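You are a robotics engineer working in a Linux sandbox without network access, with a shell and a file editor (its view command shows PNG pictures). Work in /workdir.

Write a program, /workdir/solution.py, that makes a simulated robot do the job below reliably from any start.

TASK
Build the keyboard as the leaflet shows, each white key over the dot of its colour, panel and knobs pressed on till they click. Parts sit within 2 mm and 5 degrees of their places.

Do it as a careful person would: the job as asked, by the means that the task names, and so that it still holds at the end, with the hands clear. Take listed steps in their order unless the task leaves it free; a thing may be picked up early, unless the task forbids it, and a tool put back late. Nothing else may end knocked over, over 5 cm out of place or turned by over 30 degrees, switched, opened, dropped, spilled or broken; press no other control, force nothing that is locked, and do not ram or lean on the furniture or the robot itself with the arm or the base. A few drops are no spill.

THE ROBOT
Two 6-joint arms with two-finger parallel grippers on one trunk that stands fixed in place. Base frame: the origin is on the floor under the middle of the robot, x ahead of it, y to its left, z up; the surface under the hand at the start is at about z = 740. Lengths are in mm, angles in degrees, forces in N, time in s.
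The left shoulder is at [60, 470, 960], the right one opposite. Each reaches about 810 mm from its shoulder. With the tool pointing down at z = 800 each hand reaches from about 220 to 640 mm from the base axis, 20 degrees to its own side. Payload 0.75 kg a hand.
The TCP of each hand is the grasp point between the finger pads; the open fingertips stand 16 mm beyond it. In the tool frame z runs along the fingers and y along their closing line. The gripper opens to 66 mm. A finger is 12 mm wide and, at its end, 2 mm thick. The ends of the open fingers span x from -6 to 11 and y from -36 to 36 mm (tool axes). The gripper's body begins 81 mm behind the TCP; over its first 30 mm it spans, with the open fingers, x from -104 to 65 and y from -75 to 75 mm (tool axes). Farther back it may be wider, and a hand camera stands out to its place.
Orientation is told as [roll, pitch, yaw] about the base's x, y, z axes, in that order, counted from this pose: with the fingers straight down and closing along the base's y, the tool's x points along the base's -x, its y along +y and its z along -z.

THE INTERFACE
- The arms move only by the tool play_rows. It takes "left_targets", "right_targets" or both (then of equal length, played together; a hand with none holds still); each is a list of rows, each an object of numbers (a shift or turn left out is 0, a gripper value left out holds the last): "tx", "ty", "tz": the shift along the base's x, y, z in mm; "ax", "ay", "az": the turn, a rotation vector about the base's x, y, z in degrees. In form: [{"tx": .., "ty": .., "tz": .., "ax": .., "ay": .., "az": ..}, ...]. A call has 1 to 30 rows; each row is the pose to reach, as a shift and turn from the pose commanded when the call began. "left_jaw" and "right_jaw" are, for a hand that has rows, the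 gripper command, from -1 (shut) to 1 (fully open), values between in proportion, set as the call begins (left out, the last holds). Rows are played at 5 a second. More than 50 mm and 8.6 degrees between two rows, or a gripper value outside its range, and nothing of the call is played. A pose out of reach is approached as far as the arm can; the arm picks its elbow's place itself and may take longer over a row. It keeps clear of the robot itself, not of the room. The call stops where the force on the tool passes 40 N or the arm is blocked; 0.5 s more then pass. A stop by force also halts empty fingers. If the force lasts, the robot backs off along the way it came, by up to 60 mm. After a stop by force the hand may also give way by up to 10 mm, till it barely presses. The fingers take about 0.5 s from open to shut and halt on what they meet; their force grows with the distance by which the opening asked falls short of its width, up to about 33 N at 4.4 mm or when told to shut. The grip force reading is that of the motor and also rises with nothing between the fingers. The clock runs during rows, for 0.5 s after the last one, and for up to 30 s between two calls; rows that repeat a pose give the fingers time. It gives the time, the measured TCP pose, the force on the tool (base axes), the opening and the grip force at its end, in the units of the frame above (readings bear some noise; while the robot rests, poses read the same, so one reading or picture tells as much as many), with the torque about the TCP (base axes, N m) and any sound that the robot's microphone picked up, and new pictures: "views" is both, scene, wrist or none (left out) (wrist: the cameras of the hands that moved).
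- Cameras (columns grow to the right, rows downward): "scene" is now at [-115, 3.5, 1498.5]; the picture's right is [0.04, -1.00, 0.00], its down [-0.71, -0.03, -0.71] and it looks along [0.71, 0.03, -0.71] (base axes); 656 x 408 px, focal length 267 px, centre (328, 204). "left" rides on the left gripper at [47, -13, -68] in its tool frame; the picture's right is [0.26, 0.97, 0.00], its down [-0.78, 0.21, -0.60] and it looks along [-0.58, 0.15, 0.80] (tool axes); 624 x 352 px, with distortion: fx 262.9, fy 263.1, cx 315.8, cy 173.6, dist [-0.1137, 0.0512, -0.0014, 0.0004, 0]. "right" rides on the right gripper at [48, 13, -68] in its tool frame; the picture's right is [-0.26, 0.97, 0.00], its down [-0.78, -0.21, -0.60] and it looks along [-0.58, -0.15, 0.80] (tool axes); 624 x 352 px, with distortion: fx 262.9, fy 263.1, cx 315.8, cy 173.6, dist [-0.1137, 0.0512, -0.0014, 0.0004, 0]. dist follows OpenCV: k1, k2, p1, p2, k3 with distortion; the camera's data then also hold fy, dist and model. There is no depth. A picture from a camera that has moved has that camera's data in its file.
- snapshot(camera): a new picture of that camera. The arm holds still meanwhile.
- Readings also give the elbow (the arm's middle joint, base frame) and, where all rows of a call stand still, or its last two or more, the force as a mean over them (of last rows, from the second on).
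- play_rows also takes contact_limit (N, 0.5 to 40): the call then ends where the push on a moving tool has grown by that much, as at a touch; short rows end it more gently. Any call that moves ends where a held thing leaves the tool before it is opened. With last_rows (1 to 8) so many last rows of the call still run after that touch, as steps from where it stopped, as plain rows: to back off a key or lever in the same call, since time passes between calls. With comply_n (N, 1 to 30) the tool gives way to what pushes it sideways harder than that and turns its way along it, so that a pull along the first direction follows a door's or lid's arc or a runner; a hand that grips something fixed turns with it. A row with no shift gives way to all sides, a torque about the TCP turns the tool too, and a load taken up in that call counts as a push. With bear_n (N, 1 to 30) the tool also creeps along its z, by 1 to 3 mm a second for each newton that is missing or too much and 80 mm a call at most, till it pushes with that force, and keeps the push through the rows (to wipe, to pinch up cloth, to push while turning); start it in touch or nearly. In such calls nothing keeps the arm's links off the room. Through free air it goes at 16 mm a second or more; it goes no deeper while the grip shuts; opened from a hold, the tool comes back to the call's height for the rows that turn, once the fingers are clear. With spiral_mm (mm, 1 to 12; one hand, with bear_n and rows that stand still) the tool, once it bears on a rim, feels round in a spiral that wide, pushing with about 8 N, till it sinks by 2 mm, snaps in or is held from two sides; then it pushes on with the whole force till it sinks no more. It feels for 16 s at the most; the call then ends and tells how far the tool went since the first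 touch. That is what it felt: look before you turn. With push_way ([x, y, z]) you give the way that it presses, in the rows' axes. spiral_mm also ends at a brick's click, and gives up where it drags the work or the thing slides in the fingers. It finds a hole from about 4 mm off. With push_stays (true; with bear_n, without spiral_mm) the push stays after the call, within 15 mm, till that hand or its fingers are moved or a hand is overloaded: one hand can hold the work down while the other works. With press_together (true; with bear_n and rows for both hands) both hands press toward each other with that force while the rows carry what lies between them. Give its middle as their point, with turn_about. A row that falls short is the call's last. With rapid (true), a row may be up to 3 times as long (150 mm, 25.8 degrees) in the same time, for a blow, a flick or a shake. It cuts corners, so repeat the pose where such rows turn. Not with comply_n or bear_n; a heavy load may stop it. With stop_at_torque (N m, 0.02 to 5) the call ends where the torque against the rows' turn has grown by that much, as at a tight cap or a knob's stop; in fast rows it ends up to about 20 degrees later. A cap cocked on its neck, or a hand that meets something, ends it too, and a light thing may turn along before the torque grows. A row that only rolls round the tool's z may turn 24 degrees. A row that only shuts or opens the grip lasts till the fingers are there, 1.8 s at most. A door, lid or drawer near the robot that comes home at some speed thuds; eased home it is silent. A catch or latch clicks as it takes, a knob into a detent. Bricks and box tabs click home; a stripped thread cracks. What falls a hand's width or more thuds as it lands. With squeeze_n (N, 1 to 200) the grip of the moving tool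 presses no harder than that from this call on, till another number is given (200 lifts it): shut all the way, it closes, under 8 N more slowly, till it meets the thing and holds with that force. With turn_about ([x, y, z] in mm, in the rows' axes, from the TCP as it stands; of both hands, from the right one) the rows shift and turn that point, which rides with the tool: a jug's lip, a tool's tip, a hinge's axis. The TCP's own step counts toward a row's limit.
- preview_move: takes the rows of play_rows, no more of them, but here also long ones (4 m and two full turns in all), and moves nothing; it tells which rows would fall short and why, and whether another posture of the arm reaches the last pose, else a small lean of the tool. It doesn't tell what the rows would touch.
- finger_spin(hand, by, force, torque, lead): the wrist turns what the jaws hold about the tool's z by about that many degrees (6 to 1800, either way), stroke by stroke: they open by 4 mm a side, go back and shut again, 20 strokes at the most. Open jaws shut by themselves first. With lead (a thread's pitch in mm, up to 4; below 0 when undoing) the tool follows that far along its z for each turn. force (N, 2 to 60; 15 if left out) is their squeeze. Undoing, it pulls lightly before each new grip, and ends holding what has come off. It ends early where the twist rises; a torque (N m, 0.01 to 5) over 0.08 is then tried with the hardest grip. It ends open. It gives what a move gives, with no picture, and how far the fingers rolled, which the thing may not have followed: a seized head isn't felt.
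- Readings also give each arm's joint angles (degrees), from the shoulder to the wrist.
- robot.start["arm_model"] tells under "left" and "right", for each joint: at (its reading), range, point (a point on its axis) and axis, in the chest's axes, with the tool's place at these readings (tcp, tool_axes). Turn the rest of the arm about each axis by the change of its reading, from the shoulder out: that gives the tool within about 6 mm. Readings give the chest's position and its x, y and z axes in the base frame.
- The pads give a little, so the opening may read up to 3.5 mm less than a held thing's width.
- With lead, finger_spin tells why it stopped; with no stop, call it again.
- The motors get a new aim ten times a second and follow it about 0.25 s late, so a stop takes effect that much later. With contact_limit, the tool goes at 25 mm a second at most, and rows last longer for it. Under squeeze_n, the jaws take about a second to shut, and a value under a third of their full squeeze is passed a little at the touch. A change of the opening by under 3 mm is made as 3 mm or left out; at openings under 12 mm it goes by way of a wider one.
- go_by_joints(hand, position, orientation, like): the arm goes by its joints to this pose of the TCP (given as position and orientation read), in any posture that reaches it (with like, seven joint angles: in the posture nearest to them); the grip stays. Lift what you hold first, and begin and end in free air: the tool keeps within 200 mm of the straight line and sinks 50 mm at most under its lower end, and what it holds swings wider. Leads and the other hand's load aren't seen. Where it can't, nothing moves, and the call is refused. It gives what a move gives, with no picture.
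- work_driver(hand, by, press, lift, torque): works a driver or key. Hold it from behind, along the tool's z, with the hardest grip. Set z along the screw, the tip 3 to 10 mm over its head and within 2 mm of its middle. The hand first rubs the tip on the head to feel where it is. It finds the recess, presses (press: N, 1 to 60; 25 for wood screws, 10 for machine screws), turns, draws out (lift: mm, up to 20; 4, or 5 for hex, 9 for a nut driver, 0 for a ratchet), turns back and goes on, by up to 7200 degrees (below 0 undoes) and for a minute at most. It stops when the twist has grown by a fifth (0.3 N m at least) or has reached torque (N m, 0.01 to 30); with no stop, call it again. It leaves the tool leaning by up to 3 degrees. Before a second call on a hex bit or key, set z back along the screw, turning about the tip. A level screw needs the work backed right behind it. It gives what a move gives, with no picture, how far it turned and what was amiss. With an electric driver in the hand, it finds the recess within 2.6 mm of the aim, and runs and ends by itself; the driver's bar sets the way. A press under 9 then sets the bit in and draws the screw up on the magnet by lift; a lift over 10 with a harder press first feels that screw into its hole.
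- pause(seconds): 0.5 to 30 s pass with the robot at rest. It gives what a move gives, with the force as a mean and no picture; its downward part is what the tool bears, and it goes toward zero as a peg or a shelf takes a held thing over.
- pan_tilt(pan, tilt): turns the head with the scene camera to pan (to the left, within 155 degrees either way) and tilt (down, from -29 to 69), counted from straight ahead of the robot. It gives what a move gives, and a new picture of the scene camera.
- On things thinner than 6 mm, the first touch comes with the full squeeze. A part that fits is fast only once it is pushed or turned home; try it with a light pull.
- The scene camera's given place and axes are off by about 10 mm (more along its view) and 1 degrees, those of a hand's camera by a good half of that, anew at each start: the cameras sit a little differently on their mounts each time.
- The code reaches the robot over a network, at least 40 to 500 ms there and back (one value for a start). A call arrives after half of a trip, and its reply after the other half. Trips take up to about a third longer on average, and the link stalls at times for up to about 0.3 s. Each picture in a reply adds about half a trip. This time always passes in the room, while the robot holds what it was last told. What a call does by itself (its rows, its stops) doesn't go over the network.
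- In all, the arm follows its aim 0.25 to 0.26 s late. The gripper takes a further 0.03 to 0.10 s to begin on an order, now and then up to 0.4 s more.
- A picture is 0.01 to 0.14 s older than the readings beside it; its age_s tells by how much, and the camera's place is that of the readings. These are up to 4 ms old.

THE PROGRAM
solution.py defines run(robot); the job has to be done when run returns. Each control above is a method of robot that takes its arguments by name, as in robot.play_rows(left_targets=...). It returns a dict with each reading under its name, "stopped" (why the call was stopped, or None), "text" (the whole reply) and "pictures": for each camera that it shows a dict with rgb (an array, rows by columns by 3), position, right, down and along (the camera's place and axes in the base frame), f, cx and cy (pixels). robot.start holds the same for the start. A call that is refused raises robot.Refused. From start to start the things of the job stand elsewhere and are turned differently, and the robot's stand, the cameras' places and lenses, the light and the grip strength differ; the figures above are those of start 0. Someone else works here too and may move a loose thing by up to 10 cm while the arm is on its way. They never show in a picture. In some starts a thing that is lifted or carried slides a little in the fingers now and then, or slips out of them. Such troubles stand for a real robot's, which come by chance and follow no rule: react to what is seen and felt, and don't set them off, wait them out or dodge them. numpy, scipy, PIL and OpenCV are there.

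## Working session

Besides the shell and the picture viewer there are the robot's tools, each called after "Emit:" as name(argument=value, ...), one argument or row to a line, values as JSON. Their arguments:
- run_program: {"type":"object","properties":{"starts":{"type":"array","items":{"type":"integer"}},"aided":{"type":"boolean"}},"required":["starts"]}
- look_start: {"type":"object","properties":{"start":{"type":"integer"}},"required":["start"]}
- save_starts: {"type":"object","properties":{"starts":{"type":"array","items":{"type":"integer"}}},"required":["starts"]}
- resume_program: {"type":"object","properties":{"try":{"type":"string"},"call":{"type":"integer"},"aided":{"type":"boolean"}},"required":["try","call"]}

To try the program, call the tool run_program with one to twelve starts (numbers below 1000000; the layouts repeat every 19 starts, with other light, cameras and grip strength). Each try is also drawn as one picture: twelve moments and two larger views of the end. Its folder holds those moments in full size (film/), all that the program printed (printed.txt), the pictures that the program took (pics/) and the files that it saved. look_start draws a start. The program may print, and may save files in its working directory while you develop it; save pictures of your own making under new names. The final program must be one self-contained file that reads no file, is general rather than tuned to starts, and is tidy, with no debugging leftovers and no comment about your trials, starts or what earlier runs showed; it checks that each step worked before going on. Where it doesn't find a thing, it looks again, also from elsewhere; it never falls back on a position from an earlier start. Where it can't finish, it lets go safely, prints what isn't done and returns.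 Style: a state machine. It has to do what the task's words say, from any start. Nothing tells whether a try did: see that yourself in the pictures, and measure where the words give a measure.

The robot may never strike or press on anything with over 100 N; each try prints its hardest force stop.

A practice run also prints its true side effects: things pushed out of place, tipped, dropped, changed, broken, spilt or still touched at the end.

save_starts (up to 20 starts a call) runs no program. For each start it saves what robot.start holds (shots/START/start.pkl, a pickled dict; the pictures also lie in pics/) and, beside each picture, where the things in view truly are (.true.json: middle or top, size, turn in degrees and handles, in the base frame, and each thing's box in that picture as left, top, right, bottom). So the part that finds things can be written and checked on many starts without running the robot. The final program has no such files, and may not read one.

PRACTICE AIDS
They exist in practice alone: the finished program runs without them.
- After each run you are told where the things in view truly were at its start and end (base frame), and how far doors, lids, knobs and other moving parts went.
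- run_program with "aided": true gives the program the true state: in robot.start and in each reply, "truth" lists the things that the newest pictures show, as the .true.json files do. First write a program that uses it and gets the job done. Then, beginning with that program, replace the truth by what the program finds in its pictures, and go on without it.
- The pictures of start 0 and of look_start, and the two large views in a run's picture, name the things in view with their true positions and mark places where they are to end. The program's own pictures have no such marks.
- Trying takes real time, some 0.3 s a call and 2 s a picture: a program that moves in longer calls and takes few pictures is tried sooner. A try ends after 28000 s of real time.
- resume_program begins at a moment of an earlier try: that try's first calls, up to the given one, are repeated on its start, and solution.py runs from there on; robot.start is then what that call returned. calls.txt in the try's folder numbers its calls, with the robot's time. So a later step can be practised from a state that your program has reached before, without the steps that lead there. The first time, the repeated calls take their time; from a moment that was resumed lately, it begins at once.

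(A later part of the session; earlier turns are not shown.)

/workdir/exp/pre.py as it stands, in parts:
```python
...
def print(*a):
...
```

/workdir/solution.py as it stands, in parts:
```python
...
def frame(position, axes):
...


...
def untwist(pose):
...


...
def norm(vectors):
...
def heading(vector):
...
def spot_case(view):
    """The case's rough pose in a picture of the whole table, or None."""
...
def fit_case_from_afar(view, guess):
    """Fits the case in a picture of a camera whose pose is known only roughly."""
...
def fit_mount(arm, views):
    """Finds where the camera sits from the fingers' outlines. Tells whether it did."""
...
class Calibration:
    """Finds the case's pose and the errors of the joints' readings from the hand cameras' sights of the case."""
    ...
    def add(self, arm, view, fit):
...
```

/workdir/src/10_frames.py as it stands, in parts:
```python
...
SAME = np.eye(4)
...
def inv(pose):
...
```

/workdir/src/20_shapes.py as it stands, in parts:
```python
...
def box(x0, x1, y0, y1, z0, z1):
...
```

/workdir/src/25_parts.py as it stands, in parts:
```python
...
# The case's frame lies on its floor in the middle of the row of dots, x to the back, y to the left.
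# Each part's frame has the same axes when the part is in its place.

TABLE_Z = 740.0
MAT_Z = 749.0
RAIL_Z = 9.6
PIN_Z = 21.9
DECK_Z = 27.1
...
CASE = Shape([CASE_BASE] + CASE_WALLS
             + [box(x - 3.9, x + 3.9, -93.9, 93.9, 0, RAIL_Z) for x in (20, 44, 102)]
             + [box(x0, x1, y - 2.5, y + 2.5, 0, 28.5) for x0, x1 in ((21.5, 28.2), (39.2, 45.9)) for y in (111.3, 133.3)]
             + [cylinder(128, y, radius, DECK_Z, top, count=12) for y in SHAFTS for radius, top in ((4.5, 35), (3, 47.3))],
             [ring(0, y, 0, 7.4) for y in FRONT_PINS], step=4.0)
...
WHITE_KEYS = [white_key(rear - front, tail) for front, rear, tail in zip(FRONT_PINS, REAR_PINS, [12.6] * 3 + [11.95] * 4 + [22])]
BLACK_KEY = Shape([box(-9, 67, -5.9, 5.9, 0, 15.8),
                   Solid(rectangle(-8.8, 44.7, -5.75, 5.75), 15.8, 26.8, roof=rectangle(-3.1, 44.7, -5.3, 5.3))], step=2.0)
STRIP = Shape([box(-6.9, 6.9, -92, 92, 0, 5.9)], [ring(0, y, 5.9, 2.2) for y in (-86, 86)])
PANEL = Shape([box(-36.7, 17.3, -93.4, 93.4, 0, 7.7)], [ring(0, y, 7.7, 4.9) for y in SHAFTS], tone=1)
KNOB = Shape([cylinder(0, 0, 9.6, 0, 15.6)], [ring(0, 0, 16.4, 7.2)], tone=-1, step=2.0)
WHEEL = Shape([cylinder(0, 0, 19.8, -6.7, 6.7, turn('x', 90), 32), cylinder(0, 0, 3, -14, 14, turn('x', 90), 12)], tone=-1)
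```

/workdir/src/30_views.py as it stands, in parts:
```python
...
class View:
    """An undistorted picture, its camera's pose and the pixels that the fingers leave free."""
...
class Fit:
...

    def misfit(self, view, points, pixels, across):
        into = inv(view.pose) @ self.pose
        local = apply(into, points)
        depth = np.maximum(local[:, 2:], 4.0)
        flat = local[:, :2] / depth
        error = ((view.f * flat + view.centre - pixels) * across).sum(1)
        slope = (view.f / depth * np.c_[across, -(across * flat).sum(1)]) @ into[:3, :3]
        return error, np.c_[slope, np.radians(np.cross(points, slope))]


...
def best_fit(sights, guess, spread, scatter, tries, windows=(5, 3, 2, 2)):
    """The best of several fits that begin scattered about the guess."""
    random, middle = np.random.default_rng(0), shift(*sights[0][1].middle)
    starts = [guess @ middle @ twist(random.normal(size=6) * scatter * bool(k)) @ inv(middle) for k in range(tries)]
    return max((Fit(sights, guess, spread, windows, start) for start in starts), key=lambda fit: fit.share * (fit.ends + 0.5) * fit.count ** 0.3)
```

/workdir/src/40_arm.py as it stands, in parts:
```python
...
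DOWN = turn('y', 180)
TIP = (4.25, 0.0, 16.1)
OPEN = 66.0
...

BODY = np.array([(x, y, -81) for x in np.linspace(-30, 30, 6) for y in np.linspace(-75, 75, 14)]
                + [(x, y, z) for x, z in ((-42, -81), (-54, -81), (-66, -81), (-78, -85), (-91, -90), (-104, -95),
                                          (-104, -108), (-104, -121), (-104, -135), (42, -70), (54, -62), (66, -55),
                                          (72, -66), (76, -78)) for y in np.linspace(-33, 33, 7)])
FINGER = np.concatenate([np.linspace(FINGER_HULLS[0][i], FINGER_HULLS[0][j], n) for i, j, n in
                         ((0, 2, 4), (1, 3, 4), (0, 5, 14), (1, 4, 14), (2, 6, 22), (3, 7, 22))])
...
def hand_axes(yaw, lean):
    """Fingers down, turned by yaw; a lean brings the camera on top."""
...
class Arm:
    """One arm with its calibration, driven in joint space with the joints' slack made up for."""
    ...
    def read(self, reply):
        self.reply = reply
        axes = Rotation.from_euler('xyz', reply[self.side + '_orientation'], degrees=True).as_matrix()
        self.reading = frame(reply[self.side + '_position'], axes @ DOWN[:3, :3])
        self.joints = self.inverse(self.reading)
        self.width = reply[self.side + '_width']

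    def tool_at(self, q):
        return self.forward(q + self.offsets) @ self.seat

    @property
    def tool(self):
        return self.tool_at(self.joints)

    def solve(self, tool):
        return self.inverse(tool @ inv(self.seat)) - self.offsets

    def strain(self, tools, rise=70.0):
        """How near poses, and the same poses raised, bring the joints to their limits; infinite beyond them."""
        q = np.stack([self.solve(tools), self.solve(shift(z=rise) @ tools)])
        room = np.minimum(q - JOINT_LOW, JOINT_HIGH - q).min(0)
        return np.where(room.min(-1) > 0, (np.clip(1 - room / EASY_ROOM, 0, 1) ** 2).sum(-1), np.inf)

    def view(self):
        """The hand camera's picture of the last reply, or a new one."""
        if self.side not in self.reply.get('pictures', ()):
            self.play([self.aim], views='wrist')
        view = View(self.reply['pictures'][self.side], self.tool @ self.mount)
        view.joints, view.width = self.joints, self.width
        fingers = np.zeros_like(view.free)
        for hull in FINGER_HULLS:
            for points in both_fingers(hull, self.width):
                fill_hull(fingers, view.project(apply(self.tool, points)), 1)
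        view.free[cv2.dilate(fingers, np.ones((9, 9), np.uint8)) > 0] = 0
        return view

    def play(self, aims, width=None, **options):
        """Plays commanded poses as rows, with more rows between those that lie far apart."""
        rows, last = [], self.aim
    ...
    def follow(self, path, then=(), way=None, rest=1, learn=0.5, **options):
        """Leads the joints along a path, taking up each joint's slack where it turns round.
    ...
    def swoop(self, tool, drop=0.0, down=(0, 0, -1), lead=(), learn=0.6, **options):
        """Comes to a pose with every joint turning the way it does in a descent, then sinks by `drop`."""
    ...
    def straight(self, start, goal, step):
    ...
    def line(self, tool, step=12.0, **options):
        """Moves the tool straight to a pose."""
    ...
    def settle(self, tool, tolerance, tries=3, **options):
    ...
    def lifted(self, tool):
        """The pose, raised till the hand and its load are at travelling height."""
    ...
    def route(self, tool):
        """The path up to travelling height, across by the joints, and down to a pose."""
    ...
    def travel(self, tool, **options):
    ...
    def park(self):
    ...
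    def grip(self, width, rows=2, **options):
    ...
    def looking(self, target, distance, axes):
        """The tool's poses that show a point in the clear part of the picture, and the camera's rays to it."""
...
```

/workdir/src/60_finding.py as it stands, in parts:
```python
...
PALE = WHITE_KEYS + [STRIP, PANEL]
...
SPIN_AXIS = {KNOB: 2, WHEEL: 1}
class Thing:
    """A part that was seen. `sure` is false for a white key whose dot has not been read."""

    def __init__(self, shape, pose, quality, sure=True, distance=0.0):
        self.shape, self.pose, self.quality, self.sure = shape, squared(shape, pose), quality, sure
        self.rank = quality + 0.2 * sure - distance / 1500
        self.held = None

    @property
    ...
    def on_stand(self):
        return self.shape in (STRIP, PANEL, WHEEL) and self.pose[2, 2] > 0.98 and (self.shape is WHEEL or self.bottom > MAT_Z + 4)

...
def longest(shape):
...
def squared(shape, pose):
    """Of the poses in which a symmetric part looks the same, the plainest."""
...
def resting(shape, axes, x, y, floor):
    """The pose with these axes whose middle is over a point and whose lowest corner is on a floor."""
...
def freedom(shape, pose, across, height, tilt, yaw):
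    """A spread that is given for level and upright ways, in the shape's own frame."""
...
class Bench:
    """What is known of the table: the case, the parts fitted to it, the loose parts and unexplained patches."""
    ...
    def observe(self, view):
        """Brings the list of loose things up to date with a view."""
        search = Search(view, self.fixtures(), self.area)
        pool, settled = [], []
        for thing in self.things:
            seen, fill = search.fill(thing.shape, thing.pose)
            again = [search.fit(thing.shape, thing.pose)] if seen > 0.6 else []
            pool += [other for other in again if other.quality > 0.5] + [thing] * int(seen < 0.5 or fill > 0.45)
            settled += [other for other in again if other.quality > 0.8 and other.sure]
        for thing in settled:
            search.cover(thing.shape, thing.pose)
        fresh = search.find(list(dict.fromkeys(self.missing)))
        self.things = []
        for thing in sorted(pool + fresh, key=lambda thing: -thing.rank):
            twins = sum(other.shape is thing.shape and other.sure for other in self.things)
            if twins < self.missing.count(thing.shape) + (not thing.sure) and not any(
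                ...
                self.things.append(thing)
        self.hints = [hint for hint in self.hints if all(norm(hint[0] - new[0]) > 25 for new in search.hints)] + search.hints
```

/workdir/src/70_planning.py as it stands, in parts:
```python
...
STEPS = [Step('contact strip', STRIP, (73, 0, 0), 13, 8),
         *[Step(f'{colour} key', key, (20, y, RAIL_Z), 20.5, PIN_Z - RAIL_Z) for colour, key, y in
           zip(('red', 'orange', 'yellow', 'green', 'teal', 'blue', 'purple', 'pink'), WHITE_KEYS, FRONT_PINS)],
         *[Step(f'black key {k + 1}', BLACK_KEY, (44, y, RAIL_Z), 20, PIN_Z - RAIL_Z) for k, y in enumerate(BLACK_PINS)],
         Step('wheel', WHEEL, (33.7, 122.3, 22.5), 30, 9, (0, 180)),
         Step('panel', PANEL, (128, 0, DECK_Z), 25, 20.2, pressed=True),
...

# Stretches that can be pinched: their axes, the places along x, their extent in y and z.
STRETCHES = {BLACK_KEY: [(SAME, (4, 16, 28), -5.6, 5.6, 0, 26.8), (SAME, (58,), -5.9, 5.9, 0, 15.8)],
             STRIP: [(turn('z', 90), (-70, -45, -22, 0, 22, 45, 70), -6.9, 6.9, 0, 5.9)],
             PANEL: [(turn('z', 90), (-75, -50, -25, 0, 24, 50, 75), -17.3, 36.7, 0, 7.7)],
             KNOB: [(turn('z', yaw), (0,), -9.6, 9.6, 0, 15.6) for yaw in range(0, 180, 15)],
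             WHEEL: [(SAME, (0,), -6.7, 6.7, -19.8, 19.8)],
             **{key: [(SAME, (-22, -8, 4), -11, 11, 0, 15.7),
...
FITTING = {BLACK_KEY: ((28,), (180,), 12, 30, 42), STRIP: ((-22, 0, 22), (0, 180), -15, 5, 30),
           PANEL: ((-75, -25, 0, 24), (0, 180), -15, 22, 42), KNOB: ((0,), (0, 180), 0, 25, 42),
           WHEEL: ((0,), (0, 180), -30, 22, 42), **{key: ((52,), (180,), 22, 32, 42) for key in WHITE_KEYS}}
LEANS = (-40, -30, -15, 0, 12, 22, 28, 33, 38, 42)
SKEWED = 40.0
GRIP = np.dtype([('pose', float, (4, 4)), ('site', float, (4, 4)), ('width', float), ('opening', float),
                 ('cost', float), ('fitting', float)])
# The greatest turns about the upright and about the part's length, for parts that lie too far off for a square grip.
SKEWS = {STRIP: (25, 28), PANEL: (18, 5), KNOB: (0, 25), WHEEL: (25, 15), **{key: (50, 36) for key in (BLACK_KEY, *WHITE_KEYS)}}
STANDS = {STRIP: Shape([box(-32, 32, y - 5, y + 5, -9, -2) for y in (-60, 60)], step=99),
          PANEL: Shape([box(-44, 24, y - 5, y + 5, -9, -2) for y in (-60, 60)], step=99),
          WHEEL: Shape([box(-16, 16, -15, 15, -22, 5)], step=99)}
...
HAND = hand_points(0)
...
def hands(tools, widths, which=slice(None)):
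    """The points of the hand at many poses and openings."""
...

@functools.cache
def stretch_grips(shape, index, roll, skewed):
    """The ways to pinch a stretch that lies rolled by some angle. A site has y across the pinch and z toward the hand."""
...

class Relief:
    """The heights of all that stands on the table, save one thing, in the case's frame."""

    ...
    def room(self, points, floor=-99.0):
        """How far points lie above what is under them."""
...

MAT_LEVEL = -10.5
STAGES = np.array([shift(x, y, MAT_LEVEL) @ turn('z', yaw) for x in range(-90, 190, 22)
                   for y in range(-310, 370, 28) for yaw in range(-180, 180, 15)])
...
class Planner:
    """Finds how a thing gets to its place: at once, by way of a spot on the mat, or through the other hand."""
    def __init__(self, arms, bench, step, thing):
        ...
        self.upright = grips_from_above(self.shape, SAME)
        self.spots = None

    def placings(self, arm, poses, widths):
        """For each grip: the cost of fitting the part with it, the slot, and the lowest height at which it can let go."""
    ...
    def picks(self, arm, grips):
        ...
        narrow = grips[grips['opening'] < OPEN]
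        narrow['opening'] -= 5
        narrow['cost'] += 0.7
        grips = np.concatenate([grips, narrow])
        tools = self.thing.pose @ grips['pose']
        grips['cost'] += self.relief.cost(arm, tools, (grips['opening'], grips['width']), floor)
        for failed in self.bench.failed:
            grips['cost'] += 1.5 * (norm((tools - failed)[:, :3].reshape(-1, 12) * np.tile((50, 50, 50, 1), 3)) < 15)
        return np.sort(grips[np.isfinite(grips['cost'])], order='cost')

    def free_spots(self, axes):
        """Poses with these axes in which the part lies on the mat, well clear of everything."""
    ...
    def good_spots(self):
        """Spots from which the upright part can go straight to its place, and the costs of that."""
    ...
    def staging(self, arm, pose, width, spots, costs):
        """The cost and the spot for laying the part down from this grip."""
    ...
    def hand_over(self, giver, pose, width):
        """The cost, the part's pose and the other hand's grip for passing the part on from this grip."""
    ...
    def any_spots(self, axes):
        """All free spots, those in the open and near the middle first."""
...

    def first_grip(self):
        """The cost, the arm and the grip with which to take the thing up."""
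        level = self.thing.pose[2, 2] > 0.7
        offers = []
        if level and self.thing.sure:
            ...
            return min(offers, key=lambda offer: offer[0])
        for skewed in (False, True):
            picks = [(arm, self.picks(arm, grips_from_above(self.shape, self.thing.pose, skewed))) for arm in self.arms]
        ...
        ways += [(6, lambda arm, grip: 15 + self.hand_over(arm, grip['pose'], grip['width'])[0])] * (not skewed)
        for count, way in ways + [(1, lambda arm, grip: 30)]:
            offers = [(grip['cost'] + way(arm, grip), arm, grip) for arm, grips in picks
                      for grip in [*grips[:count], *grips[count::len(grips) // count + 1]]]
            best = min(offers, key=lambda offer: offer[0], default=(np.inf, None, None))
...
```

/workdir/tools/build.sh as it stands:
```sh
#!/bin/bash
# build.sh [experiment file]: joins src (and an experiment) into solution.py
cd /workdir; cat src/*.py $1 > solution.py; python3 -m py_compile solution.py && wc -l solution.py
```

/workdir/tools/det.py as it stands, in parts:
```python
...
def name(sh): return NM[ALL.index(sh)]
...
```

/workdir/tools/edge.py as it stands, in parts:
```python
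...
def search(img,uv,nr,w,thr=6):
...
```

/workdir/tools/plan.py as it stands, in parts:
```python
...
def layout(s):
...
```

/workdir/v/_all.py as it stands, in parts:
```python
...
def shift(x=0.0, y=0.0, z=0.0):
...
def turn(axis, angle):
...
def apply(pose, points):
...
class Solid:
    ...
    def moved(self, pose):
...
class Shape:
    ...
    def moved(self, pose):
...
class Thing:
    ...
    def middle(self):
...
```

View /workdir/v/a.png

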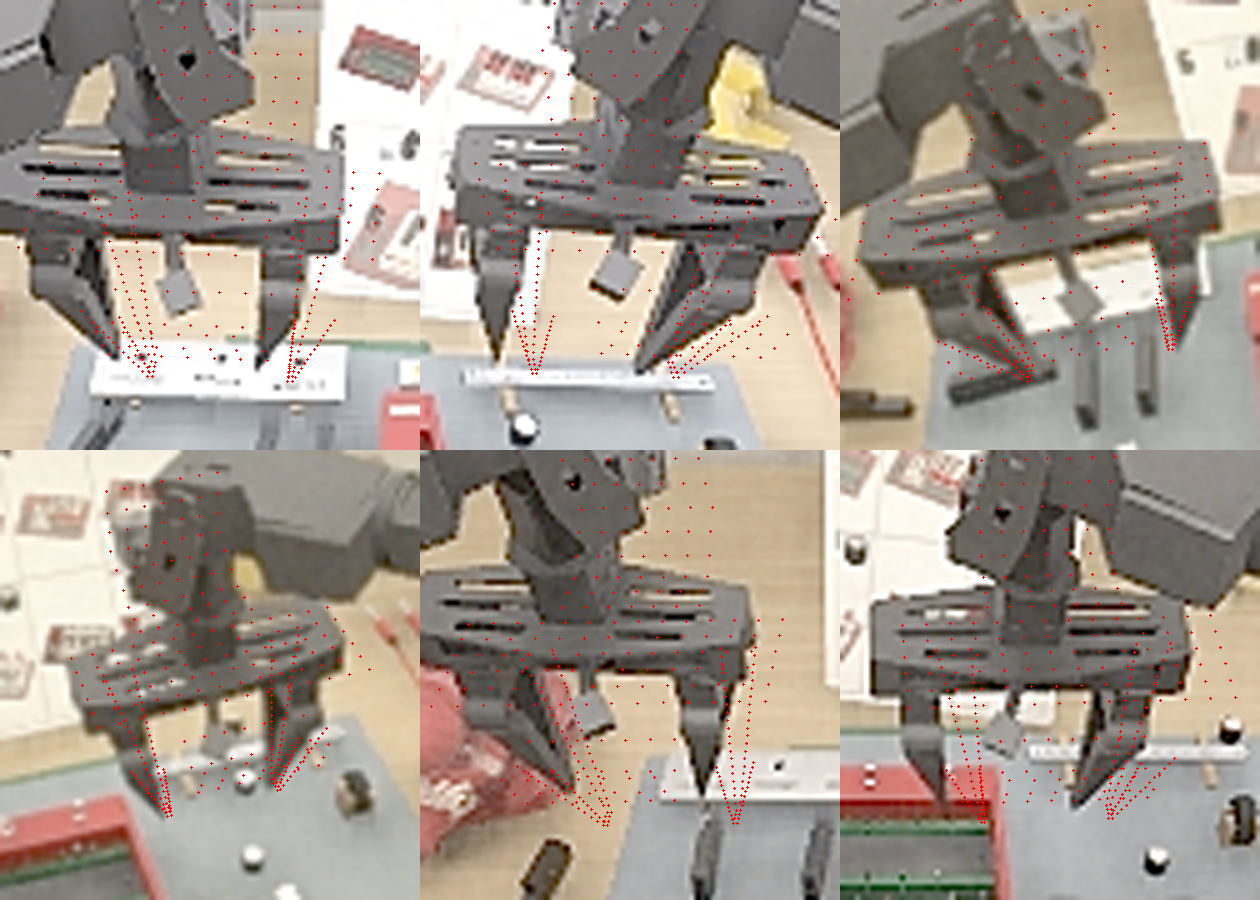

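```bash
cd /workdir; python3 - <<'E'
p='src/40_arm.py'; s=open(p).read()
a=s.index("BODY = np"); b=s.index("FINGER = np.conc")
s=s[:a]+'''BODY = np.array([(x, y, -81) for x in np.linspace(-30, 30, 6) for y in np.linspace(-75, 75, 14)]
                + [(x, y, z) for x, z in ((-42, -81), (-54, -81), (-66, -81), (-78, -85), (-91, -90), (-104, -95),
                                          (-104, -108), (-104, -121), (-104, -135)) for y in np.linspace(-33, 33, 7)]
                + [(x, y, z) for x, z in ((40, -72), (48, -65), (57, -59), (66, -68), (66, -80)) for y in np.linspace(-26, 26, 6)])
'''+s[b:]
open(p,'w').write(s)
p='src/70_planning.py'; s=open(p).read()
a=s.index("@functools.cache\ndef stretch_grips"); b=s.index("class Relief")
s=s[:a]+'''def stretch_grips(shape, index, roll, random=None):
    """Ways to pinch a stretch that lies rolled by some angle: the square ones, or skewed ones drawn at random.

    A grip's site has its y across the pinch and its z toward the hand.
    """
    axes, places, *extent = STRETCHES[shape][index]
    fit_places, fit_sides, least, best, greatest = FITTING[shape]
    corners = apply(turn('x', -roll), box(0, 1, *extent).corners)
    (_, y0, z0), (_, y1, z1) = corners.min(0), corners.max(0)
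    full, skewed = min(9.5, z1 - z0 - 0.6), random is not None
    if skewed:
        (most_yaw, most_tilt), beyond = SKEWS[shape], 3 * (shape not in SPIN_AXIS)
        x, side, lean, yaw, tilt, depth = random.uniform((places[0] - beyond, 0, -50, -most_yaw, -most_tilt, min(5, full)),
                                                         (places[-1] + beyond, 360, 50, most_yaw, most_tilt, full),
                                                         (12000 // len(STRETCHES[shape]), 6)).T
        side = side // 180 * 180
    else:
        x, side, lean, yaw, tilt, depth = np.array(list(itertools.product(places, (0, 180), LEANS, [0], [0], [full]))).T
    fitting = np.isin(x, fit_places) & np.isin(side, fit_sides) & (least <= lean) & (lean <= greatest) & (roll == 0)
    depth = np.where(fitting & (shape in WHITE_KEYS), 6.5, depth)
    grips = np.zeros(len(x), GRIP)
    site, pose = np.tile(SAME, (2, len(x), 1, 1))
    site[:, 0, 3], site[:, 1, 3], site[:, 2, 3] = x, (y0 + y1) / 2, z1 - depth / 2
    pose[:, :3, :3] = Rotation.from_euler('XZY', np.c_[tilt, yaw + side, lean + 180], degrees=True).as_matrix()
    pose[:, 2, 3] = 4.85 * np.abs(pose[:, 2, 0]) - depth / 2
    grips['site'] = axes @ turn('x', roll) @ site
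    grips['pose'] = grips['site'] @ pose @ shift(*np.negative(TIP))
    grips['width'] = y1 - y0
    slant = 14 * np.abs(pose[:, 0, 1]) + 6 * np.abs(pose[:, 2, 1])
    grips['opening'] = np.minimum((y1 - y0 + slant) / np.abs(pose[:, 1, 1]) + 13, OPEN)
    off_balance = np.abs(x - apply(inv(axes), shape.middle)[0] + 8 * (shape in WHITE_KEYS) + 4 * (shape is BLACK_KEY)) / 45
    grips['cost'] = off_balance + np.abs(lean - 12) / 70 + SKEWED * skewed + np.hypot(yaw, tilt) / 9 + (full - depth) / 2
    grips['fitting'] = np.where(fitting, off_balance + np.abs(lean - best) / 30, np.inf)
    return grips


def straddling(shape, grips):
    """Those grips whose open fingers are clear of the part."""
    return grips[[shape.depth(hands(grip['pose'][None], grip['opening'] - 2, HAND[:, 2] > -8)).max() < -0.5 for grip in grips]]


@functools.cache
def square_grips(shape, index, roll):
    return straddling(shape, stretch_grips(shape, index, roll))


def upward(shape, pose):
    """The stretches and their rolls that face up in this pose."""
    ways = {(index, roll): (pose @ stretch[0] @ turn('x', roll))[2, 2]
            for index, stretch in enumerate(STRETCHES[shape]) for roll in (0, 90, 180, -90)}
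    return [way for way in ways if ways[way] > max(ways.values()) - 0.05]


def grips_from_above(shape, pose):
    return np.concatenate([square_grips(shape, *way) for way in upward(shape, pose)])


'''+s[b:]
s=s.replace("(50, 36) for key","(56, 38) for key").replace("(SAME, (4, 16, 28), -5.6","(SAME, (4, 16, 28, 38), -5.6")
s=s.replace('''        narrow['opening'] -= 5
        narrow['cost'] += 0.7
        grips = np.concatenate([grips, narrow])
''','''        narrow['opening'] -= 5
        narrow['cost'] += 0.7
        grips = np.concatenate([grips, narrow])
''')
s=s.replace('''        return np.sort(grips[np.isfinite(grips['cost'])], order='cost')

''','''        return straddling(self.shape, np.sort(grips[np.isfinite(grips['cost'])], order='cost')[:400])

    def skewed_picks(self):
        picks, random = [np.zeros(0, GRIP)] * 2, np.random.default_rng(0)
        for _ in range(25):
            grips = np.concatenate([stretch_grips(self.shape, *way, random) for way in upward(self.shape, self.thing.pose)])
            picks = [np.concatenate([old, self.picks(arm, grips[np.isfinite(arm.strain(self.thing.pose @ grips['pose']))])])
                     for arm, old in zip(self.arms, picks)]
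            if sum(map(len, picks)) > 100:
                break
        return [np.sort(grips, order='cost') for grips in picks]

''')
a=s.index("        for skewed in (False, True):"); b=s.index("        for count, way in ways")
s=s[:a]+'''        picks = [self.picks(arm, grips_from_above(self.shape, self.thing.pose)) for arm in self.arms]
        ways = [(30, lambda arm, grip: 5 + self.staging(arm, grip['pose'], grip['width'], *self.good_spots())[0])] * int(level)
        ways += [(6, lambda arm, grip: 15 + self.hand_over(arm, grip['pose'], grip['width'])[0])]
        if not any(map(len, picks)):
            picks, ways = self.skewed_picks(), []
'''+s[b:]
s=s.replace("arm, grip) for arm, grips in picks\n                      for grip in [*grips[:count]","arm, grip) for arm, grips in zip(self.arms, picks)\n                      for grip in [*grips[:count]").replace("[(1, lambda arm, grip: 30)]","[(1, lambda arm, grip: 25)]")
open(p,'w').write(s)
E
cd tools; cat > t.py <<'E'
from plan import *
for s,shape in ((1,BLACK_KEY),(3,BLACK_KEY),(4,BLACK_KEY),(11,BLACK_KEY),(9,PANEL),(10,PANEL),(9,STRIP),(10,STRIP)):
    B=layout(s); st=[x for x in STEPS if x.shape is shape][0]
    for x in STEPS[:STEPS.index(st)]: B.fitted.append(x.shape.moved(x.slots[0])); B.things=[t for t in B.things if t.shape is not x.shape or t.shape is shape]
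    t=max([t for t in B.things if t.shape is shape],key=lambda t:t.middle[0]); t0=time.time()
    P=Planner(arms,B,st,t); c,a,g=P.first_grip()
    print(s,name(shape),t.middle,round(time.time()-t0,1),round(c,1),a and (a.side,g['site'][:3,3],g['opening'].round(),Rotation.from_matrix((inv(g['site'])@g['pose']@DOWN)[:3,:3]).as_euler('XZY',degrees=True),a.solve(t.pose@g['pose'])[1:3],P.relief.room(hands((t.pose@g['pose'])[None],g['opening']),-10.5)[0].min().round(1)))
E
python3 t.py | sed 's/np.float64//g;s/array//g'
```

```text
1 black [635. -22. 762.] 1.0 77.4 ('right', ([60.98,  0.  , 13.28]), (34.0), ([-148.94,   23.23,  162.18]), ([68.36, 38.86]), (1.3))
3 black [629.  21. 762.] 1.1 72.8 ('left', ([40.82,  0.  , 22.72]), (35.0), ([146.95, -26.15, 158.53]), ([67.05, 42.49]), (2.2))
4 black [ 632. -146.  762.] 0.1 68.4 ('right', ([37.03,  0.  , 22.38]), (30.0), ([ 19.22,   9.59, -11.39]), ([60.46, 46.91]), (5.7))
11 black [620. -10. 762.] 1.2 inf None
9 control [677. 190. 761.] 0.1 68.6 ('left', ([-9.7 , -0.88,  4.2 ]), (66.0), ([-4.65, 16.69, 34.57]), ([68.16, 37.98]), (6.1))
10 control [677. 140. 761.] 0.4 69.2 ('left', ([-9.7 , 29.78,  4.22]), (66.0), ([-4.35, 17.18, 44.21]), ([68.09, 42.83]), (6.3))
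9 contact [ 680.  -310.   759.5] 0.1 66.9 ('right', ([-0.  , -0.06,  3.29]), (30.0), ([ 165.64,    5.66, -161.16]), ([59.52, 51.36]), (4.0))
10 contact [ 680.  -360.   759.5] 0.2 66.8 ('right', ([0.  , 2.7 , 3.27]), (30.0), ([ 168.27,    7.25, -172.35]), ([60.86, 46.14]), (4.7))
```

```bash
cd /workdir; cat > src/80_builder.py <<'E'
# ---------------------------------------------------------------- the state machine

LOOK_AXES = np.array([turn('z', yaw) @ turn('x', roll) @ hand_axes(0, lean) for yaw in range(-180, 180, 15)
                      for roll in (-26, -13, 0, 13, 26) for lean in (-15, 0, 13, 27, 42)])
CASE_SIGHTS = ((-150, 40, 210), (-90, 10, 190), (0, -10, 190), (-30, 20, 230), (-120, 45, 150), (150, 40, 170))
SURVEY = [(-75, 0), (-50, -165), (-50, -290), (-30, -410), (130, -410), (130, -290), (140, -165), (190, 10),
          (150, 215), (130, 335), (120, 460), (-50, 460), (-50, 335), (-60, 200)]
PECKS = [(0, 0), (0, 0), (0.9, 0), (-0.9, 0), (0, 0.9), (0, -0.9), (1.5, 0.7), (-1.5, -0.7), (-1.5, 0.7), (1.5, -0.7)]


class Load:
    """A part in the fingers. `held` is its pose in the tool's frame."""

    def __init__(self, thing, grip, tool):
        self.shape, self.sure, self.site, self.width = thing.shape, thing.sure, grip['site'], grip['width']
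        self.fits, self.skewed = np.isfinite(grip['fitting']) and grip['cost'] < SKEWED, grip['cost'] >= SKEWED
        self.about_site = self.shape.moved(inv(self.site))
        seen = inv(tool) @ thing.pose @ self.site
        square = Rotation.align_vectors([(0, np.sign(seen[1, 1]), 0)], [seen[:3, 1]])[0].as_matrix()
        self.guesses = [frame(seen[:3, 3] * (1, 0, 1), square @ seen[:3, :3])] + [seen @ shift(y=-seen[1, 3] * seen[1, 1])] * int(self.skewed)
        self.held = self.guesses[0] @ inv(self.site)

    def measure(self, view, tool):
        """Finds how the part sits in the fingers, whether as it was taken or slid. Tells how sure that is."""
        sights, turning = [(view, self.about_site, ())], 1 - 0.7 * (self.shape is KNOB)
        firm = np.array([2, 0.5, 0.6, 1, 1.5 * turning, 0.8]) * (1 + 2 * self.skewed)
        loose = np.array([8, 0.6, 2.5, 1.5, 8 * turning, 1]) * (1 + self.skewed)
        best = max((best_fit(sights, tool @ guess, firm, firm * 0.6, 4) for guess in self.guesses), key=lambda fit: fit.merit)
        if best.share < 0.75 or best.ends < 0.6:
            slid = best_fit(sights, tool @ self.guesses[0], loose, loose * 0.6, 16)
            if slid.merit > 1.2 * best.merit and slid.share > 0.45:
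                best, self.guesses = slid, [inv(tool) @ slid.pose]
        if best.share > 0.35:
            self.held = inv(tool) @ best.pose @ inv(self.site)
        return best.share


class Builder:
    """Each state does one thing, checks it, and returns the state that follows."""

    def __init__(self, robot):
        self.robot, self.steps = robot, list(STEPS)
        self.arms = [Arm(robot, side) for side in ('left', 'right')]
        self.arm, self.random = self.arms[1], np.random.default_rng(0)
        self.bench = self.case = self.thing = self.grip = self.plan = self.search = None
        self.tries = self.pecks = self.stops = 0

    def run(self):
        state = self.calibrate
        while state is not None:
            try:
                state = state()
            except (Blocked, self.robot.Refused) as trouble:
                print('stopped:', trouble)
                self.stops += 1
                state = self.back_off if self.stops < 8 else self.give_up if self.stops < 12 else None

    @property
    def step(self):
        return self.steps[0]

    def use(self, arm):
        self.arms[1 - self.arms.index(arm)].park()
        self.arm = arm

    def look(self, target, distance, slant=5.0, along=None, arm=None, near=None, whim=0.0):
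        """A view of a point from about that far and that slant, and across a given line."""
        relief, offers = Relief(self.bench), []
        for other in self.arms if arm is None else [arm]:
            tools, rays = other.looking(target, distance, LOOK_AXES)
            costs = relief.cost(other, tools, [OPEN], 35) + np.abs(np.degrees(np.arccos(-rays[:, 2])) - slant) / 12
            costs += np.abs(other.solve(tools) - (other.joints if near is None else near)).max(1) / 100 + 0.5 * (other is not self.arm)
            costs += whim * self.random.random(len(costs))
            if along is not None:
                costs += 2 * np.abs(tools[:, :3, 1] @ along) + 3 * np.abs(rays @ along)
            offers.append((costs.min(), other, tools[costs.argmin()]))
        cost, arm, tool = min(offers, key=lambda offer: offer[0])
        if np.isinf(cost):
            return self.look(target, distance + 40, slant, along) if distance < 450 else self.arm.view()
        self.use(arm)
        arm.travel(tool, width=OPEN, rest=2, views='wrist')
        return arm.view()

    # -------- getting ready

    def calibrate(self):
        """Finds the case, and from it and the fingers how the cameras and joints really stand."""
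        for arm in self.arms:
            arm.park()
        for pan, tilt in ((0, 48), (-20, 42), (20, 42), (0, 35)):
            picture = self.robot.pan_tilt(pan=pan, tilt=tilt)['pictures']['scene']
            case = spot_case(View(picture, frame(picture['position'], np.c_[picture['right'], picture['down'], picture['along']])))
            if case is not None:
                break
        else:
            return self.give_up
        calibration = Calibration(self.arms, case)
        for arm in self.arms:
            self.use(arm)
            if not (self.find_mount(arm, case[0, 3] + 64) and self.sight_case(arm, calibration) >= 4):
                return self.give_up
        self.bench = Bench(calibration.case)
        return self.survey

    def find_mount(self, arm, x):
        for y in (330, 200, 420):
            spot = np.array([x, -y * arm.sign, MAT_Z])
            axes = hand_axes(heading(spot - arm.shoulder) - 90 * arm.sign, 10)
            arm.travel(arm.looking(spot, 230, axes)[0], width=OPEN, views='wrist')
            views = [arm.view()]
            for width in (42, 22):
                arm.grip(width, 3, views='wrist')
                views.append(arm.view())
            if fit_mount(arm, views):
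                return True
        return False

    def sight_case(self, arm, calibration):
        """Looks at the case from several postures. Tells in how many it was found."""
        count = 0
        for k, (yaw, lean, distance) in enumerate(CASE_SIGHTS * 2):
            if k >= len(CASE_SIGHTS) <= count + 1:
                break
            middle = apply(calibration.case, (64, 23, 15))
            way = heading(middle - arm.shoulder)
            tools = np.array([arm.looking(middle, distance + 40 * (k >= len(CASE_SIGHTS)), turn('z', way) @ turn('y', -back)
                                          @ hand_axes(yaw * arm.sign, lean))[0] for back in range(0, 50, 4)])
            tools = tools[arm.strain(tools, 20) < 1]
            if len(tools):
                arm.travel(tools[0], width=OPEN, rest=2, views='wrist')
                view = arm.view()
                fit = fit_case_from_afar(view, calibration.case)
                if fit.share > 0.45:
                    calibration.add(arm, view, fit)
                    calibration.solve()
                    count += 1
        return count

    def survey(self):
        for x, y in SURVEY:
            self.bench.observe(self.look(apply(self.bench.case, (x, y, 0)), 320))
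        return self.next_step

    # -------- finding and taking a part

    def next_step(self):
        self.thing, self.search, self.tries, self.stops, self.bench.failed = None, None, 0, 0, []
        return self.choose if self.steps else self.finish

    def candidates(self):
        things = [thing for thing in self.bench.things if thing.shape is self.step.shape and thing.sure]
        return things or [thing for thing in self.bench.things if not thing.sure and self.step.shape in WHITE_KEYS]

    def choose(self):
        """Picks the part and the arm. Of like parts, one that lies awkwardly goes first, while the case is still low."""
        self.tries += 1
        if self.tries > 16:
            return self.give_up
        offers = [(*Planner(self.arms, self.bench, self.step, thing).first_grip(), thing) for thing in self.candidates()]
        offers = [offer for offer in offers if np.isfinite(offer[0])]
        if not offers:
            return self.find
        _, arm, self.grip, self.thing = min(offers, key=lambda offer: (
            offer[0] - 100 * (offer[0] > SKEWED) - 5 * offer[3].rank + 0.4 * (offer[1] is not self.arm)))
        self.use(arm)
        return self.inspect

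    def places_to_search(self):
        for _ in range(2):
            if self.thing is not None:
                yield from [(self.thing.middle, 300)] * 2
            yield from [(thing.middle, 200) for thing in self.candidates()]
            yield from [(place, 200) for place in self.bench.odd_places()]
            yield from [(apply(self.bench.case, (*self.random.normal(point, 25), 0)), 280) for point in SURVEY]

    def find(self):
        """Looks again: where the part was, at patches that nothing explains, then everywhere."""
        self.search = self.search or self.places_to_search()
        for place, distance in self.search:
            self.bench.observe(self.look(place, distance, 15, whim=2))
            if self.candidates():
                return self.choose
        return self.give_up

    def inspect(self):
        """Looks at the part from the side, then from just above the grip, and measures it in both views."""
        arm, thing = self.arm, self.thing
        along = None if thing.shape is KNOB else (thing.pose @ self.grip['site'])[:3, 0]
        side = self.look(thing.middle, max(170, 1.25 * norm(thing.shape.high - thing.shape.low)), 24, along, arm,
                         arm.solve(thing.pose @ self.grip['pose']), whim=0.3 * (self.tries - 1))
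        self.bench.observe(side)
        thing = min(self.candidates(), key=lambda other: norm(other.middle - self.thing.middle), default=None)
        if thing is None or norm(thing.middle - self.thing.middle) > 15 or not self.replan(thing):
            return self.choose
        relief = Relief(self.bench)
        tools = np.array([shift(z=rise) for rise in (28, 40, 55, 70)]) @ thing.pose @ self.grip['pose']
        hover = tools[np.argmin(relief.cost(arm, tools, [OPEN], MAT_LEVEL).clip(0, 9) + np.arange(4) * 0.7)]
        arm.swoop(hover, lead=arm.route(shift(z=5) @ hover), views='wrist')
        above = arm.view()
        if not self.bench.measure(thing, side, above):
            self.bench.observe(above)
            return self.choose
        planned = thing.pose @ self.grip['pose']
        if not self.replan(thing):
            return self.choose
        if norm(untwist(inv(planned) @ thing.pose @ self.grip['pose'])[3:]) > 12:
            hover = shift(z=28) @ thing.pose @ self.grip['pose']
            arm.swoop(hover, lead=arm.route(shift(z=5) @ hover), width=self.grip['opening'])
        return self.pick

    def replan(self, thing):
        """Plans the grip anew for a thing that was seen better. Tells whether it is still this arm's job."""
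        cost, arm, self.grip = Planner(self.arms, self.bench, self.step, thing).first_grip(self.arm, self.thing.pose @ self.grip['pose'])
        self.thing = thing
        return arm is self.arm and np.isfinite(cost)

    def close_on(self, arm, thing, grip):
        """Sinks onto a thing and shuts the fingers. Tells whether they hold it."""
        up = (thing.pose @ grip['site'])[:3, 2]
        start = shift(*15 * up) @ thing.pose @ grip['pose']
        arm.settle(start, 1.5, 2, down=-up, width=grip['opening'])
        arm.swoop(start, 15, -up)
        load = Load(thing, grip, arm.tool)
        arm.grip(0, 5)
        if grip['width'] - 5 < arm.width < grip['width'] + (8 if load.skewed else 3):
            arm.load = load
        else:
            arm.grip(grip['opening'], 3)
        return arm.load is not None

    def pick(self):
        arm, thing = self.arm, self.thing
        self.bench.failed.append(thing.pose @ self.grip['pose'])
        if self.close_on(arm, thing, self.grip):
            self.bench.take(thing)
        arm.line(shift(*32 * (thing.pose @ self.grip['site'])[:3, 2]) @ arm.tool, 8.0, learn=0, rest=2,
                 views='wrist' if arm.load else 'none')
        if arm.load is None:
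            return self.choose
        arm.load.measure(arm.view(), arm.tool)
        return self.carry

    # -------- with a part in the fingers

    def planner(self):
        load = self.arm.load
        return Planner(self.arms, self.bench, self.step, Thing(load.shape, self.arm.tool @ load.held, 1, load.sure))

    def carry(self):
        """Decides where the part goes from this grip: to its place, to a better spot, or to the other hand."""
        arm, load = self.arm, self.arm.load
        if arm.width < load.width - 5:
            return self.lost
        planner, grip = self.planner(), inv(load.held)
        if load.fits and load.sure and load.shape is self.step.shape:
            cost, slot, release = planner.placings(arm, grip[None], np.array([load.width]))[0]
            if np.isfinite(cost):
                self.plan = self.step.slots[int(slot)], release
                return self.approach
        self.plan = planner.staging(arm, grip, load.width, *planner.good_spots())[1]
        if self.plan is not None:
            return self.stage
        upright = load.site[2, 2] > 0.7
        if not upright or not load.skewed:
            cost, *self.plan = planner.hand_over(arm, grip, load.width)
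            if np.isfinite(cost):
                return self.hand_over
        self.plan = planner.staging(arm, grip, load.width, *planner.any_spots(inv(frame((0, 0, 0), load.site[:3, :3]))))[1]
        return self.give_up if self.plan is None else self.stage

    def stage(self):
        """Lays the part on the mat, to be taken again."""
        arm, load = self.arm, self.arm.load
        above = shift(z=12.5) @ self.plan @ inv(load.held)
        arm.swoop(above, lead=arm.route(shift(z=6) @ above))
        if arm.width < load.width - 5:
            return self.lost
        arm.swoop(above, 12)
        self.let_go(arm, 12)
        self.thing = Thing(load.shape, self.plan, 0.75, load.sure, 200)
        self.bench.things.append(self.thing)
        arm.line(shift(z=30) @ arm.tool, learn=0)
        return self.choose

    def let_go(self, arm, gap):
        arm.grip(min(arm.load.width + gap, OPEN), 3)
        arm.load = None

    def hand_over(self):
        giver, taker = self.arm, self.arms[1 - self.arms.index(self.arm)]
        load, (pose, grip) = giver.load, self.plan
        giver.travel(pose @ inv(load.held), rest=2, views='wrist')
        if giver.width < load.width - 5:
            return self.lost
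        load.measure(giver.view(), giver.tool)
        pose = giver.tool @ load.held
        ready = shift(*35 * (pose @ grip['site'])[:3, 2]) @ pose @ grip['pose']
        afar = ready @ shift(z=-70) if np.isfinite(taker.strain(ready @ shift(z=-70), 0)) else ready
        taker.follow(taker.route(afar) + taker.straight(afar, ready, 15.0), rest=2, width=OPEN * 0.7, views='wrist')
        view = taker.view()
        giver.mask_fingers(view)
        fit = best_fit([(view, load.shape, ())], pose, (3, 3, 3, 2, 2, 2), (2, 2, 2, 1, 1, 1), 10)
        if not self.close_on(taker, Thing(load.shape, fit.pose if fit.share > 0.4 else pose, 1, load.sure, square=False), grip):
            taker.line(ready)
            taker.line(afar)
            taker.park()
            self.tries += 2
            return self.carry if self.tries < 16 else self.give_up
        self.let_go(giver, 12)
        giver.line(giver.tool @ shift(z=-70))
        self.use(taker)
        taker.grip(0, 1, views='wrist')
        taker.load.fits = False
        taker.load.measure(taker.view(), taker.tool)
        return self.carry

    def lost(self):
        """The part has left the fingers: it is looked for under the hand and along the way."""
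        self.thing = Thing(self.arm.load.shape, shift(*self.arm.tool[:2, 3], MAT_Z), 0)
        self.arm.load, self.search = None, None
        return self.find

    # -------- fitting a part

    def goal(self, height, aside=(0, 0)):
        return self.case @ shift(*aside) @ self.plan[0] @ shift(z=height) @ inv(self.arm.load.held)

    def sight(self):
        """Measures the held part and the case in one picture. Tells whether both were found."""
        arm, view = self.arm, self.arm.view()
        share = arm.load.measure(view, arm.tool)
        case = self.bench.fit_case(view, self.case, [(arm.load.shape, arm.tool @ arm.load.held)])
        self.case = self.case if case is None else case
        return share > 0.35 and case is not None

    def approach(self):
        arm, self.case, self.pecks = self.arm, self.bench.case, 0
        high = max(self.step.hover + 3, DECK_Z + 6 - self.plan[0][2, 3])
        arm.swoop(self.goal(high), lead=arm.route(self.goal(high + 8)), views='wrist')
        if arm.width < arm.load.width - 5:
            return self.lost
        if not self.sight():
            arm.load.fits = False
            return self.carry
        if high > self.step.hover + 5:
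            arm.settle(self.goal(high), 1.5)
        arm.settle(self.goal(self.step.hover), 0.7)
        self.sight()
        return self.peck

    def peck(self):
        """Lowers the part onto its pins; the depth that it reaches tells whether they went in."""
        arm, step, load = self.arm, self.step, self.arm.load
        cost, _, release = self.planner().placings(arm, inv(load.held)[None], np.array([load.width]))[0]
        if np.isinf(cost) or self.pecks == len(PECKS):
            load.fits = False
            return self.carry
        arm.swoop(self.goal(step.hover, PECKS[self.pecks]), step.hover - release, views='wrist')
        self.pecks += 1
        if arm.width < load.width - 5:
            return self.lost
        self.sight()
        aside, rise = seating(step.shape, inv(self.case @ self.plan[0]) @ arm.tool @ load.held)
        if rise < step.meet - 2 and aside < 2:
            return self.release
        arm.line(shift(z=step.hover - rise + 4) @ arm.tool, 6.0, learn=0)
        return self.peck

    def release(self):
        arm, self.clicked = self.arm, False
        if self.step.shape is KNOB:
            self.clicked = self.bear(arm, arm.tool)
        self.let_go(arm, 7)
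        arm.line(shift(z=32) @ arm.tool, 8.0, learn=0)
        return self.press if self.step.shape is PANEL else self.check

    def bear(self, arm, tool):
        """Presses harder and harder till something clicks. Tells whether it did."""
        for force in (6, 12, 18, 24, 30):
            arm.press(tool, force)
            if arm.heard('click'):
                break
        clicked = arm.heard('click')
        arm.press(arm.tool, 0)
        return clicked

    def press(self):
        """Presses the part home with the shut fingertips."""
        step, slot = self.step, self.case @ self.plan[0]
        relief = Relief(self.bench)
        for x, y in PRESS_POINTS.get(step.shape, [step.shape.middle[:2]]):
            point = apply(slot, (x, y, step.shape.high[2]))
            leans = np.array([hand_axes(yaw, lean) for yaw in range(0, 360, 15) for lean in range(0, 43, 7)])
            tools = shift(*point) @ leans @ shift(0.6, 0, -TIP[2])
            costs = [relief.cost(arm, shift(z=1) @ tools, [0], MAT_LEVEL) + 4 * (1 + tools[:, 2, 2]) + (arm is not self.arm)
                     + np.abs(arm.solve(tools) - arm.joints).max(1) / 150 + arm.solve(tools)[:, 1].clip(58) / 4 for arm in self.arms]
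            which, k = np.unravel_index(np.argmin(costs), np.shape(costs))
            arm, above = self.arms[which], shift(z=step.meet + 3) @ tools[k]
            self.use(arm)
            arm.swoop(above, lead=arm.route(shift(z=6) @ above), width=0)
            arm.swoop(above, step.meet + 3)
            self.clicked = self.bear(arm, arm.tool) or self.clicked
            arm.line(shift(z=30) @ arm.tool, 8.0, learn=0)
        return self.check

    def check(self):
        """Looks whether the part sits in its place."""
        step, slot = self.step, self.plan[0]
        self.arm.grip(OPEN, 3, views='wrist')
        view = self.arm.view()
        case = self.bench.fit_case(view, self.case, [(step.shape, self.case @ slot)])
        case = self.case if case is None else case
        fit = best_fit([(view, step.shape, self.bench.surroundings(case))], case @ slot,
                       freedom(step.shape, slot, 1.5, 4, 2, 1.5), freedom(step.shape, slot, 0.7, 2.5, 1, 0.5), 8)
        aside, rise = seating(step.shape, inv(case @ slot) @ fit.pose)
        self.verdict = fit.share, aside, rise
        self.bench.install(step.shape, slot)
        print(self.steps.pop(0).name, 'is in its place')
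        return self.next_step

    # -------- ending

    def back_off(self):
        """After a stop: up and away from whatever was met."""
        arm = self.arm
        if self.bench is None:
            return self.calibrate
        if arm.load is not None and arm.width < arm.load.width - 5:
            return self.lost
        arm.line(arm.lifted(arm.tool), learn=0)
        return self.choose if arm.load is None else self.carry

    def give_up(self):
        print('not done:', ', '.join(step.name for step in self.steps))
        arm, load = self.arm, self.arm.load
        if load is not None:
            planner = self.planner()
            self.plan = planner.staging(arm, inv(load.held), load.width, *planner.any_spots(inv(frame((0, 0, 0), load.site[:3, :3]))))[1]
            if self.plan is not None:
                self.stage()
        return self.finish

    def finish(self):
        for arm in sorted(self.arms, key=lambda arm: arm is not self.arm):
            arm.park()


def run(robot):
    Builder(robot).run()
E
python3 - <<'E'
p='/workdir/src/70_planning.py'; s=open(p).read()
s=s.replace('''# Stretches that can be pinched''','''PRESS_POINTS = {PANEL: [(2, 30), (2, -30)]}


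def seating(shape, pose):
    """How far a part with this pose in its slot's frame is off sideways, and how high its highest end stands."""
    reach = np.array([[-0.4], [0.4]]) * (shape.high - shape.low) * longest(shape) * (shape not in SPIN_AXIS)
    moves = apply(pose, shape.middle + reach) - shape.middle - reach
    return norm(moves[:, :2]).max(), moves[:, 2].max()


# Stretches that can be pinched''')
s=s.replace('''    def first_grip(self):
        """The cost, the arm and the grip with which to take the thing up."""
        level = self.thing.pose[2, 2] > 0.7
''','''    def first_grip(self, favourite=None, tool=None):
        """The cost, the arm and the grip with which to take the thing up. An arm that is at a pose already is favoured."""
        self.favourite, self.tool, level = favourite, tool, self.thing.pose[2, 2] > 0.7
''')
s=s.replace('''        for failed in self.bench.failed:
            grips['cost'] += 1.5 * (norm((tools - failed)[:, :3].reshape(-1, 12) * np.tile((50, 50, 50, 1), 3)) < 15)
''','''        for failed in self.bench.failed:
            grips['cost'] += 1.0 * (apart(tools, failed) < 6)
        if self.favourite is not None:
            grips['cost'] += np.minimum(apart(tools, self.tool) / 40, 1) if arm is self.favourite else 2
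''')
s=s.replace('''def stretch_grips(''','''def apart(poses, pose):
    return norm((poses - pose)[:, :3].reshape(-1, 12) * np.tile((50, 50, 50, 1), 3))


def stretch_grips(''',1)
s=s.replace("        self.spots = None\n","        self.spots = self.favourite = self.tool = None\n")
open(p,'w').write(s)
p='/workdir/src/60_finding.py'; s=open(p).read()
s=s.replace('''    def __init__(self, shape, pose, quality, sure=True, distance=0.0):
        self.shape, self.pose, self.quality, self.sure = shape, squared(shape, pose), quality, sure
''','''    def __init__(self, shape, pose, quality, sure=True, distance=0.0, square=True):
        self.shape, self.pose, self.quality, self.sure = shape, squared(shape, pose) if square else pose, quality, sure
''').replace("        self.held = None\n","")
s=s.replace('''        self.hints = [hint for hint in self.hints if all(norm(hint[0] - new[0]) > 25 for new in search.hints)] + search.hints
''','''        self.hints = [hint for hint in self.hints if all(norm(hint[0] - new[0]) > 25 for new in search.hints)] + search.hints

    def odd_places(self):
        """Where the largest patches lie that belong to no known thing."""
        hints = [hint for hint in self.hints
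                 if all(thing.shape.depth(apply(inv(thing.pose), hint[0])) < -15 for thing in self.things)]
        return [place for place, _ in sorted(hints, key=lambda hint: -hint[1])[:5]]

    def measure(self, thing, side, above):
        """Fixes a thing's pose from two views. Tells whether it was found in both."""
        shape, others = thing.shape, self.surroundings(self.case) + [
            (other.shape, other.pose) for other in self.things if other is not thing and norm(other.middle - thing.middle) < 130]
        spread, middle = freedom(shape, thing.pose, 6, 6, 5, 5), shift(*thing.middle)
        guesses = [thing.pose] + [middle @ turn('z', 180) @ inv(middle) @ thing.pose] * (shape is BLACK_KEY)
        both = max((best_fit([(side, shape, others), (above, shape, others)], guess, spread, spread * 0.35, 6, (8, 5, 4, 3))
                    for guess in guesses), key=lambda fit: fit.merit)
        pose, exact = self.settled(shape, both.pose)
        spread = freedom(shape, pose, 3, *((0.1, 0.2) if exact else (0.7, 1)), 2)
        fits = [best_fit([(view, shape, others)], pose, spread, spread * 0.4, 4) for view in (side, above)]
        thing.pose = squared(shape, fits[1].pose)
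        return min(fit.share for fit in fits) > 0.35 and norm(fits[0].pose[:3, 3] - fits[1].pose[:3, 3]) < 4

    def settled(self, shape, pose):
        """A pose that is nearly flat on the mat, the table or a stand, made exactly so; and whether it was."""
        local = inv(self.case) @ pose
        up = np.round(local[2, :3]) * (np.abs(local[2, :3]).max() > np.cos(np.radians(3.5 if shape in PALE else 6)))
        if up.any():
            axes = frame((0, 0, 0), Rotation.align_vectors([(0, 0, 1)], [local[:3, :3] @ up])[0].as_matrix() @ local[:3, :3])
            middle = apply(local, shape.middle)
            for floor in (MAT_LEVEL, MAT_LEVEL + TABLE_Z - MAT_Z)[::1 if shape is not WHEEL else 9]:
                flat = resting(shape, axes, *middle[:2], floor)
                if abs(apply(flat, shape.middle)[2] - middle[2]) < (1.2 if shape is WHEEL else 3):
                    return self.case @ flat, True
        return pose, False

    def surroundings(self, case):
        return [(shape, case) for shape in (CASE, *self.fitted)]

    def fit_case(self, view, guess, others):
        """The case's pose in a close view, from its own edges and those of the parts on it; or None."""
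        items = self.surroundings(guess)
        sights = [(view, shape, [item for item in items if item[0] is not shape] + others) for shape, _ in items]
        fit = best_fit(sights, guess, (3, 3, 3, 1, 1, 1), (1.5, 1.5, 1, 0.2, 0.2, 0.2), 3)
        return fit.pose if fit.share > 0.35 and fit.count > 40 else None

    def take(self, thing):
        self.things.remove(thing)
        if thing.on_stand:
            self.stands.append((STANDS[thing.shape], thing.pose))

    def install(self, shape, slot):
        self.missing.remove(shape)
        self.fitted.append(shape.moved(slot))
''')
s=s.replace("(self.shape is WHEEL or self.bottom > MAT_Z + 4)","self.bottom > MAT_Z + (-3 if self.shape is WHEEL else 4)")
open(p,'w').write(s)
p='/workdir/src/30_views.py'; s=open(p).read()
s=s.replace('''    def misfit(self, view''','''    @property
    def merit(self):
        return self.share * (self.ends + 0.5) * self.count ** 0.3

    def misfit(self, view''').replace("key=lambda fit: fit.share * (fit.ends + 0.5) * fit.count ** 0.3","key=lambda fit: fit.merit")
open(p,'w').write(s)
p='/workdir/src/40_arm.py'; s=open(p).read()
s=s.replace('''        fingers = np.zeros_like(view.free)
''','''        self.mask_fingers(view)
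        return view

    def mask_fingers(self, view):
        fingers = np.zeros_like(view.free)
''').replace('''np.ones((9, 9), np.uint8)) > 0] = 0
        return view
''','''np.ones((9, 9), np.uint8)) > 0] = 0

    def heard(self, sound):
        return sound in self.reply['text'].lower()
''')
open(p,'w').write(s)
p='/workdir/src/25_parts.py'; s=open(p).read()
s=s.replace("RAIL_Z = 9.6","MAT_LEVEL = -10.5\nRAIL_Z = 9.6")
open(p,'w').write(s)
E
sed -i '/^MAT_LEVEL = -10.5/d' src/70_planning.py; tools/build.sh; python3 -m pyflakes solution.py 2>&1 | head
```

```text
1769 solution.py
python3.13: No module named pyflakes
```

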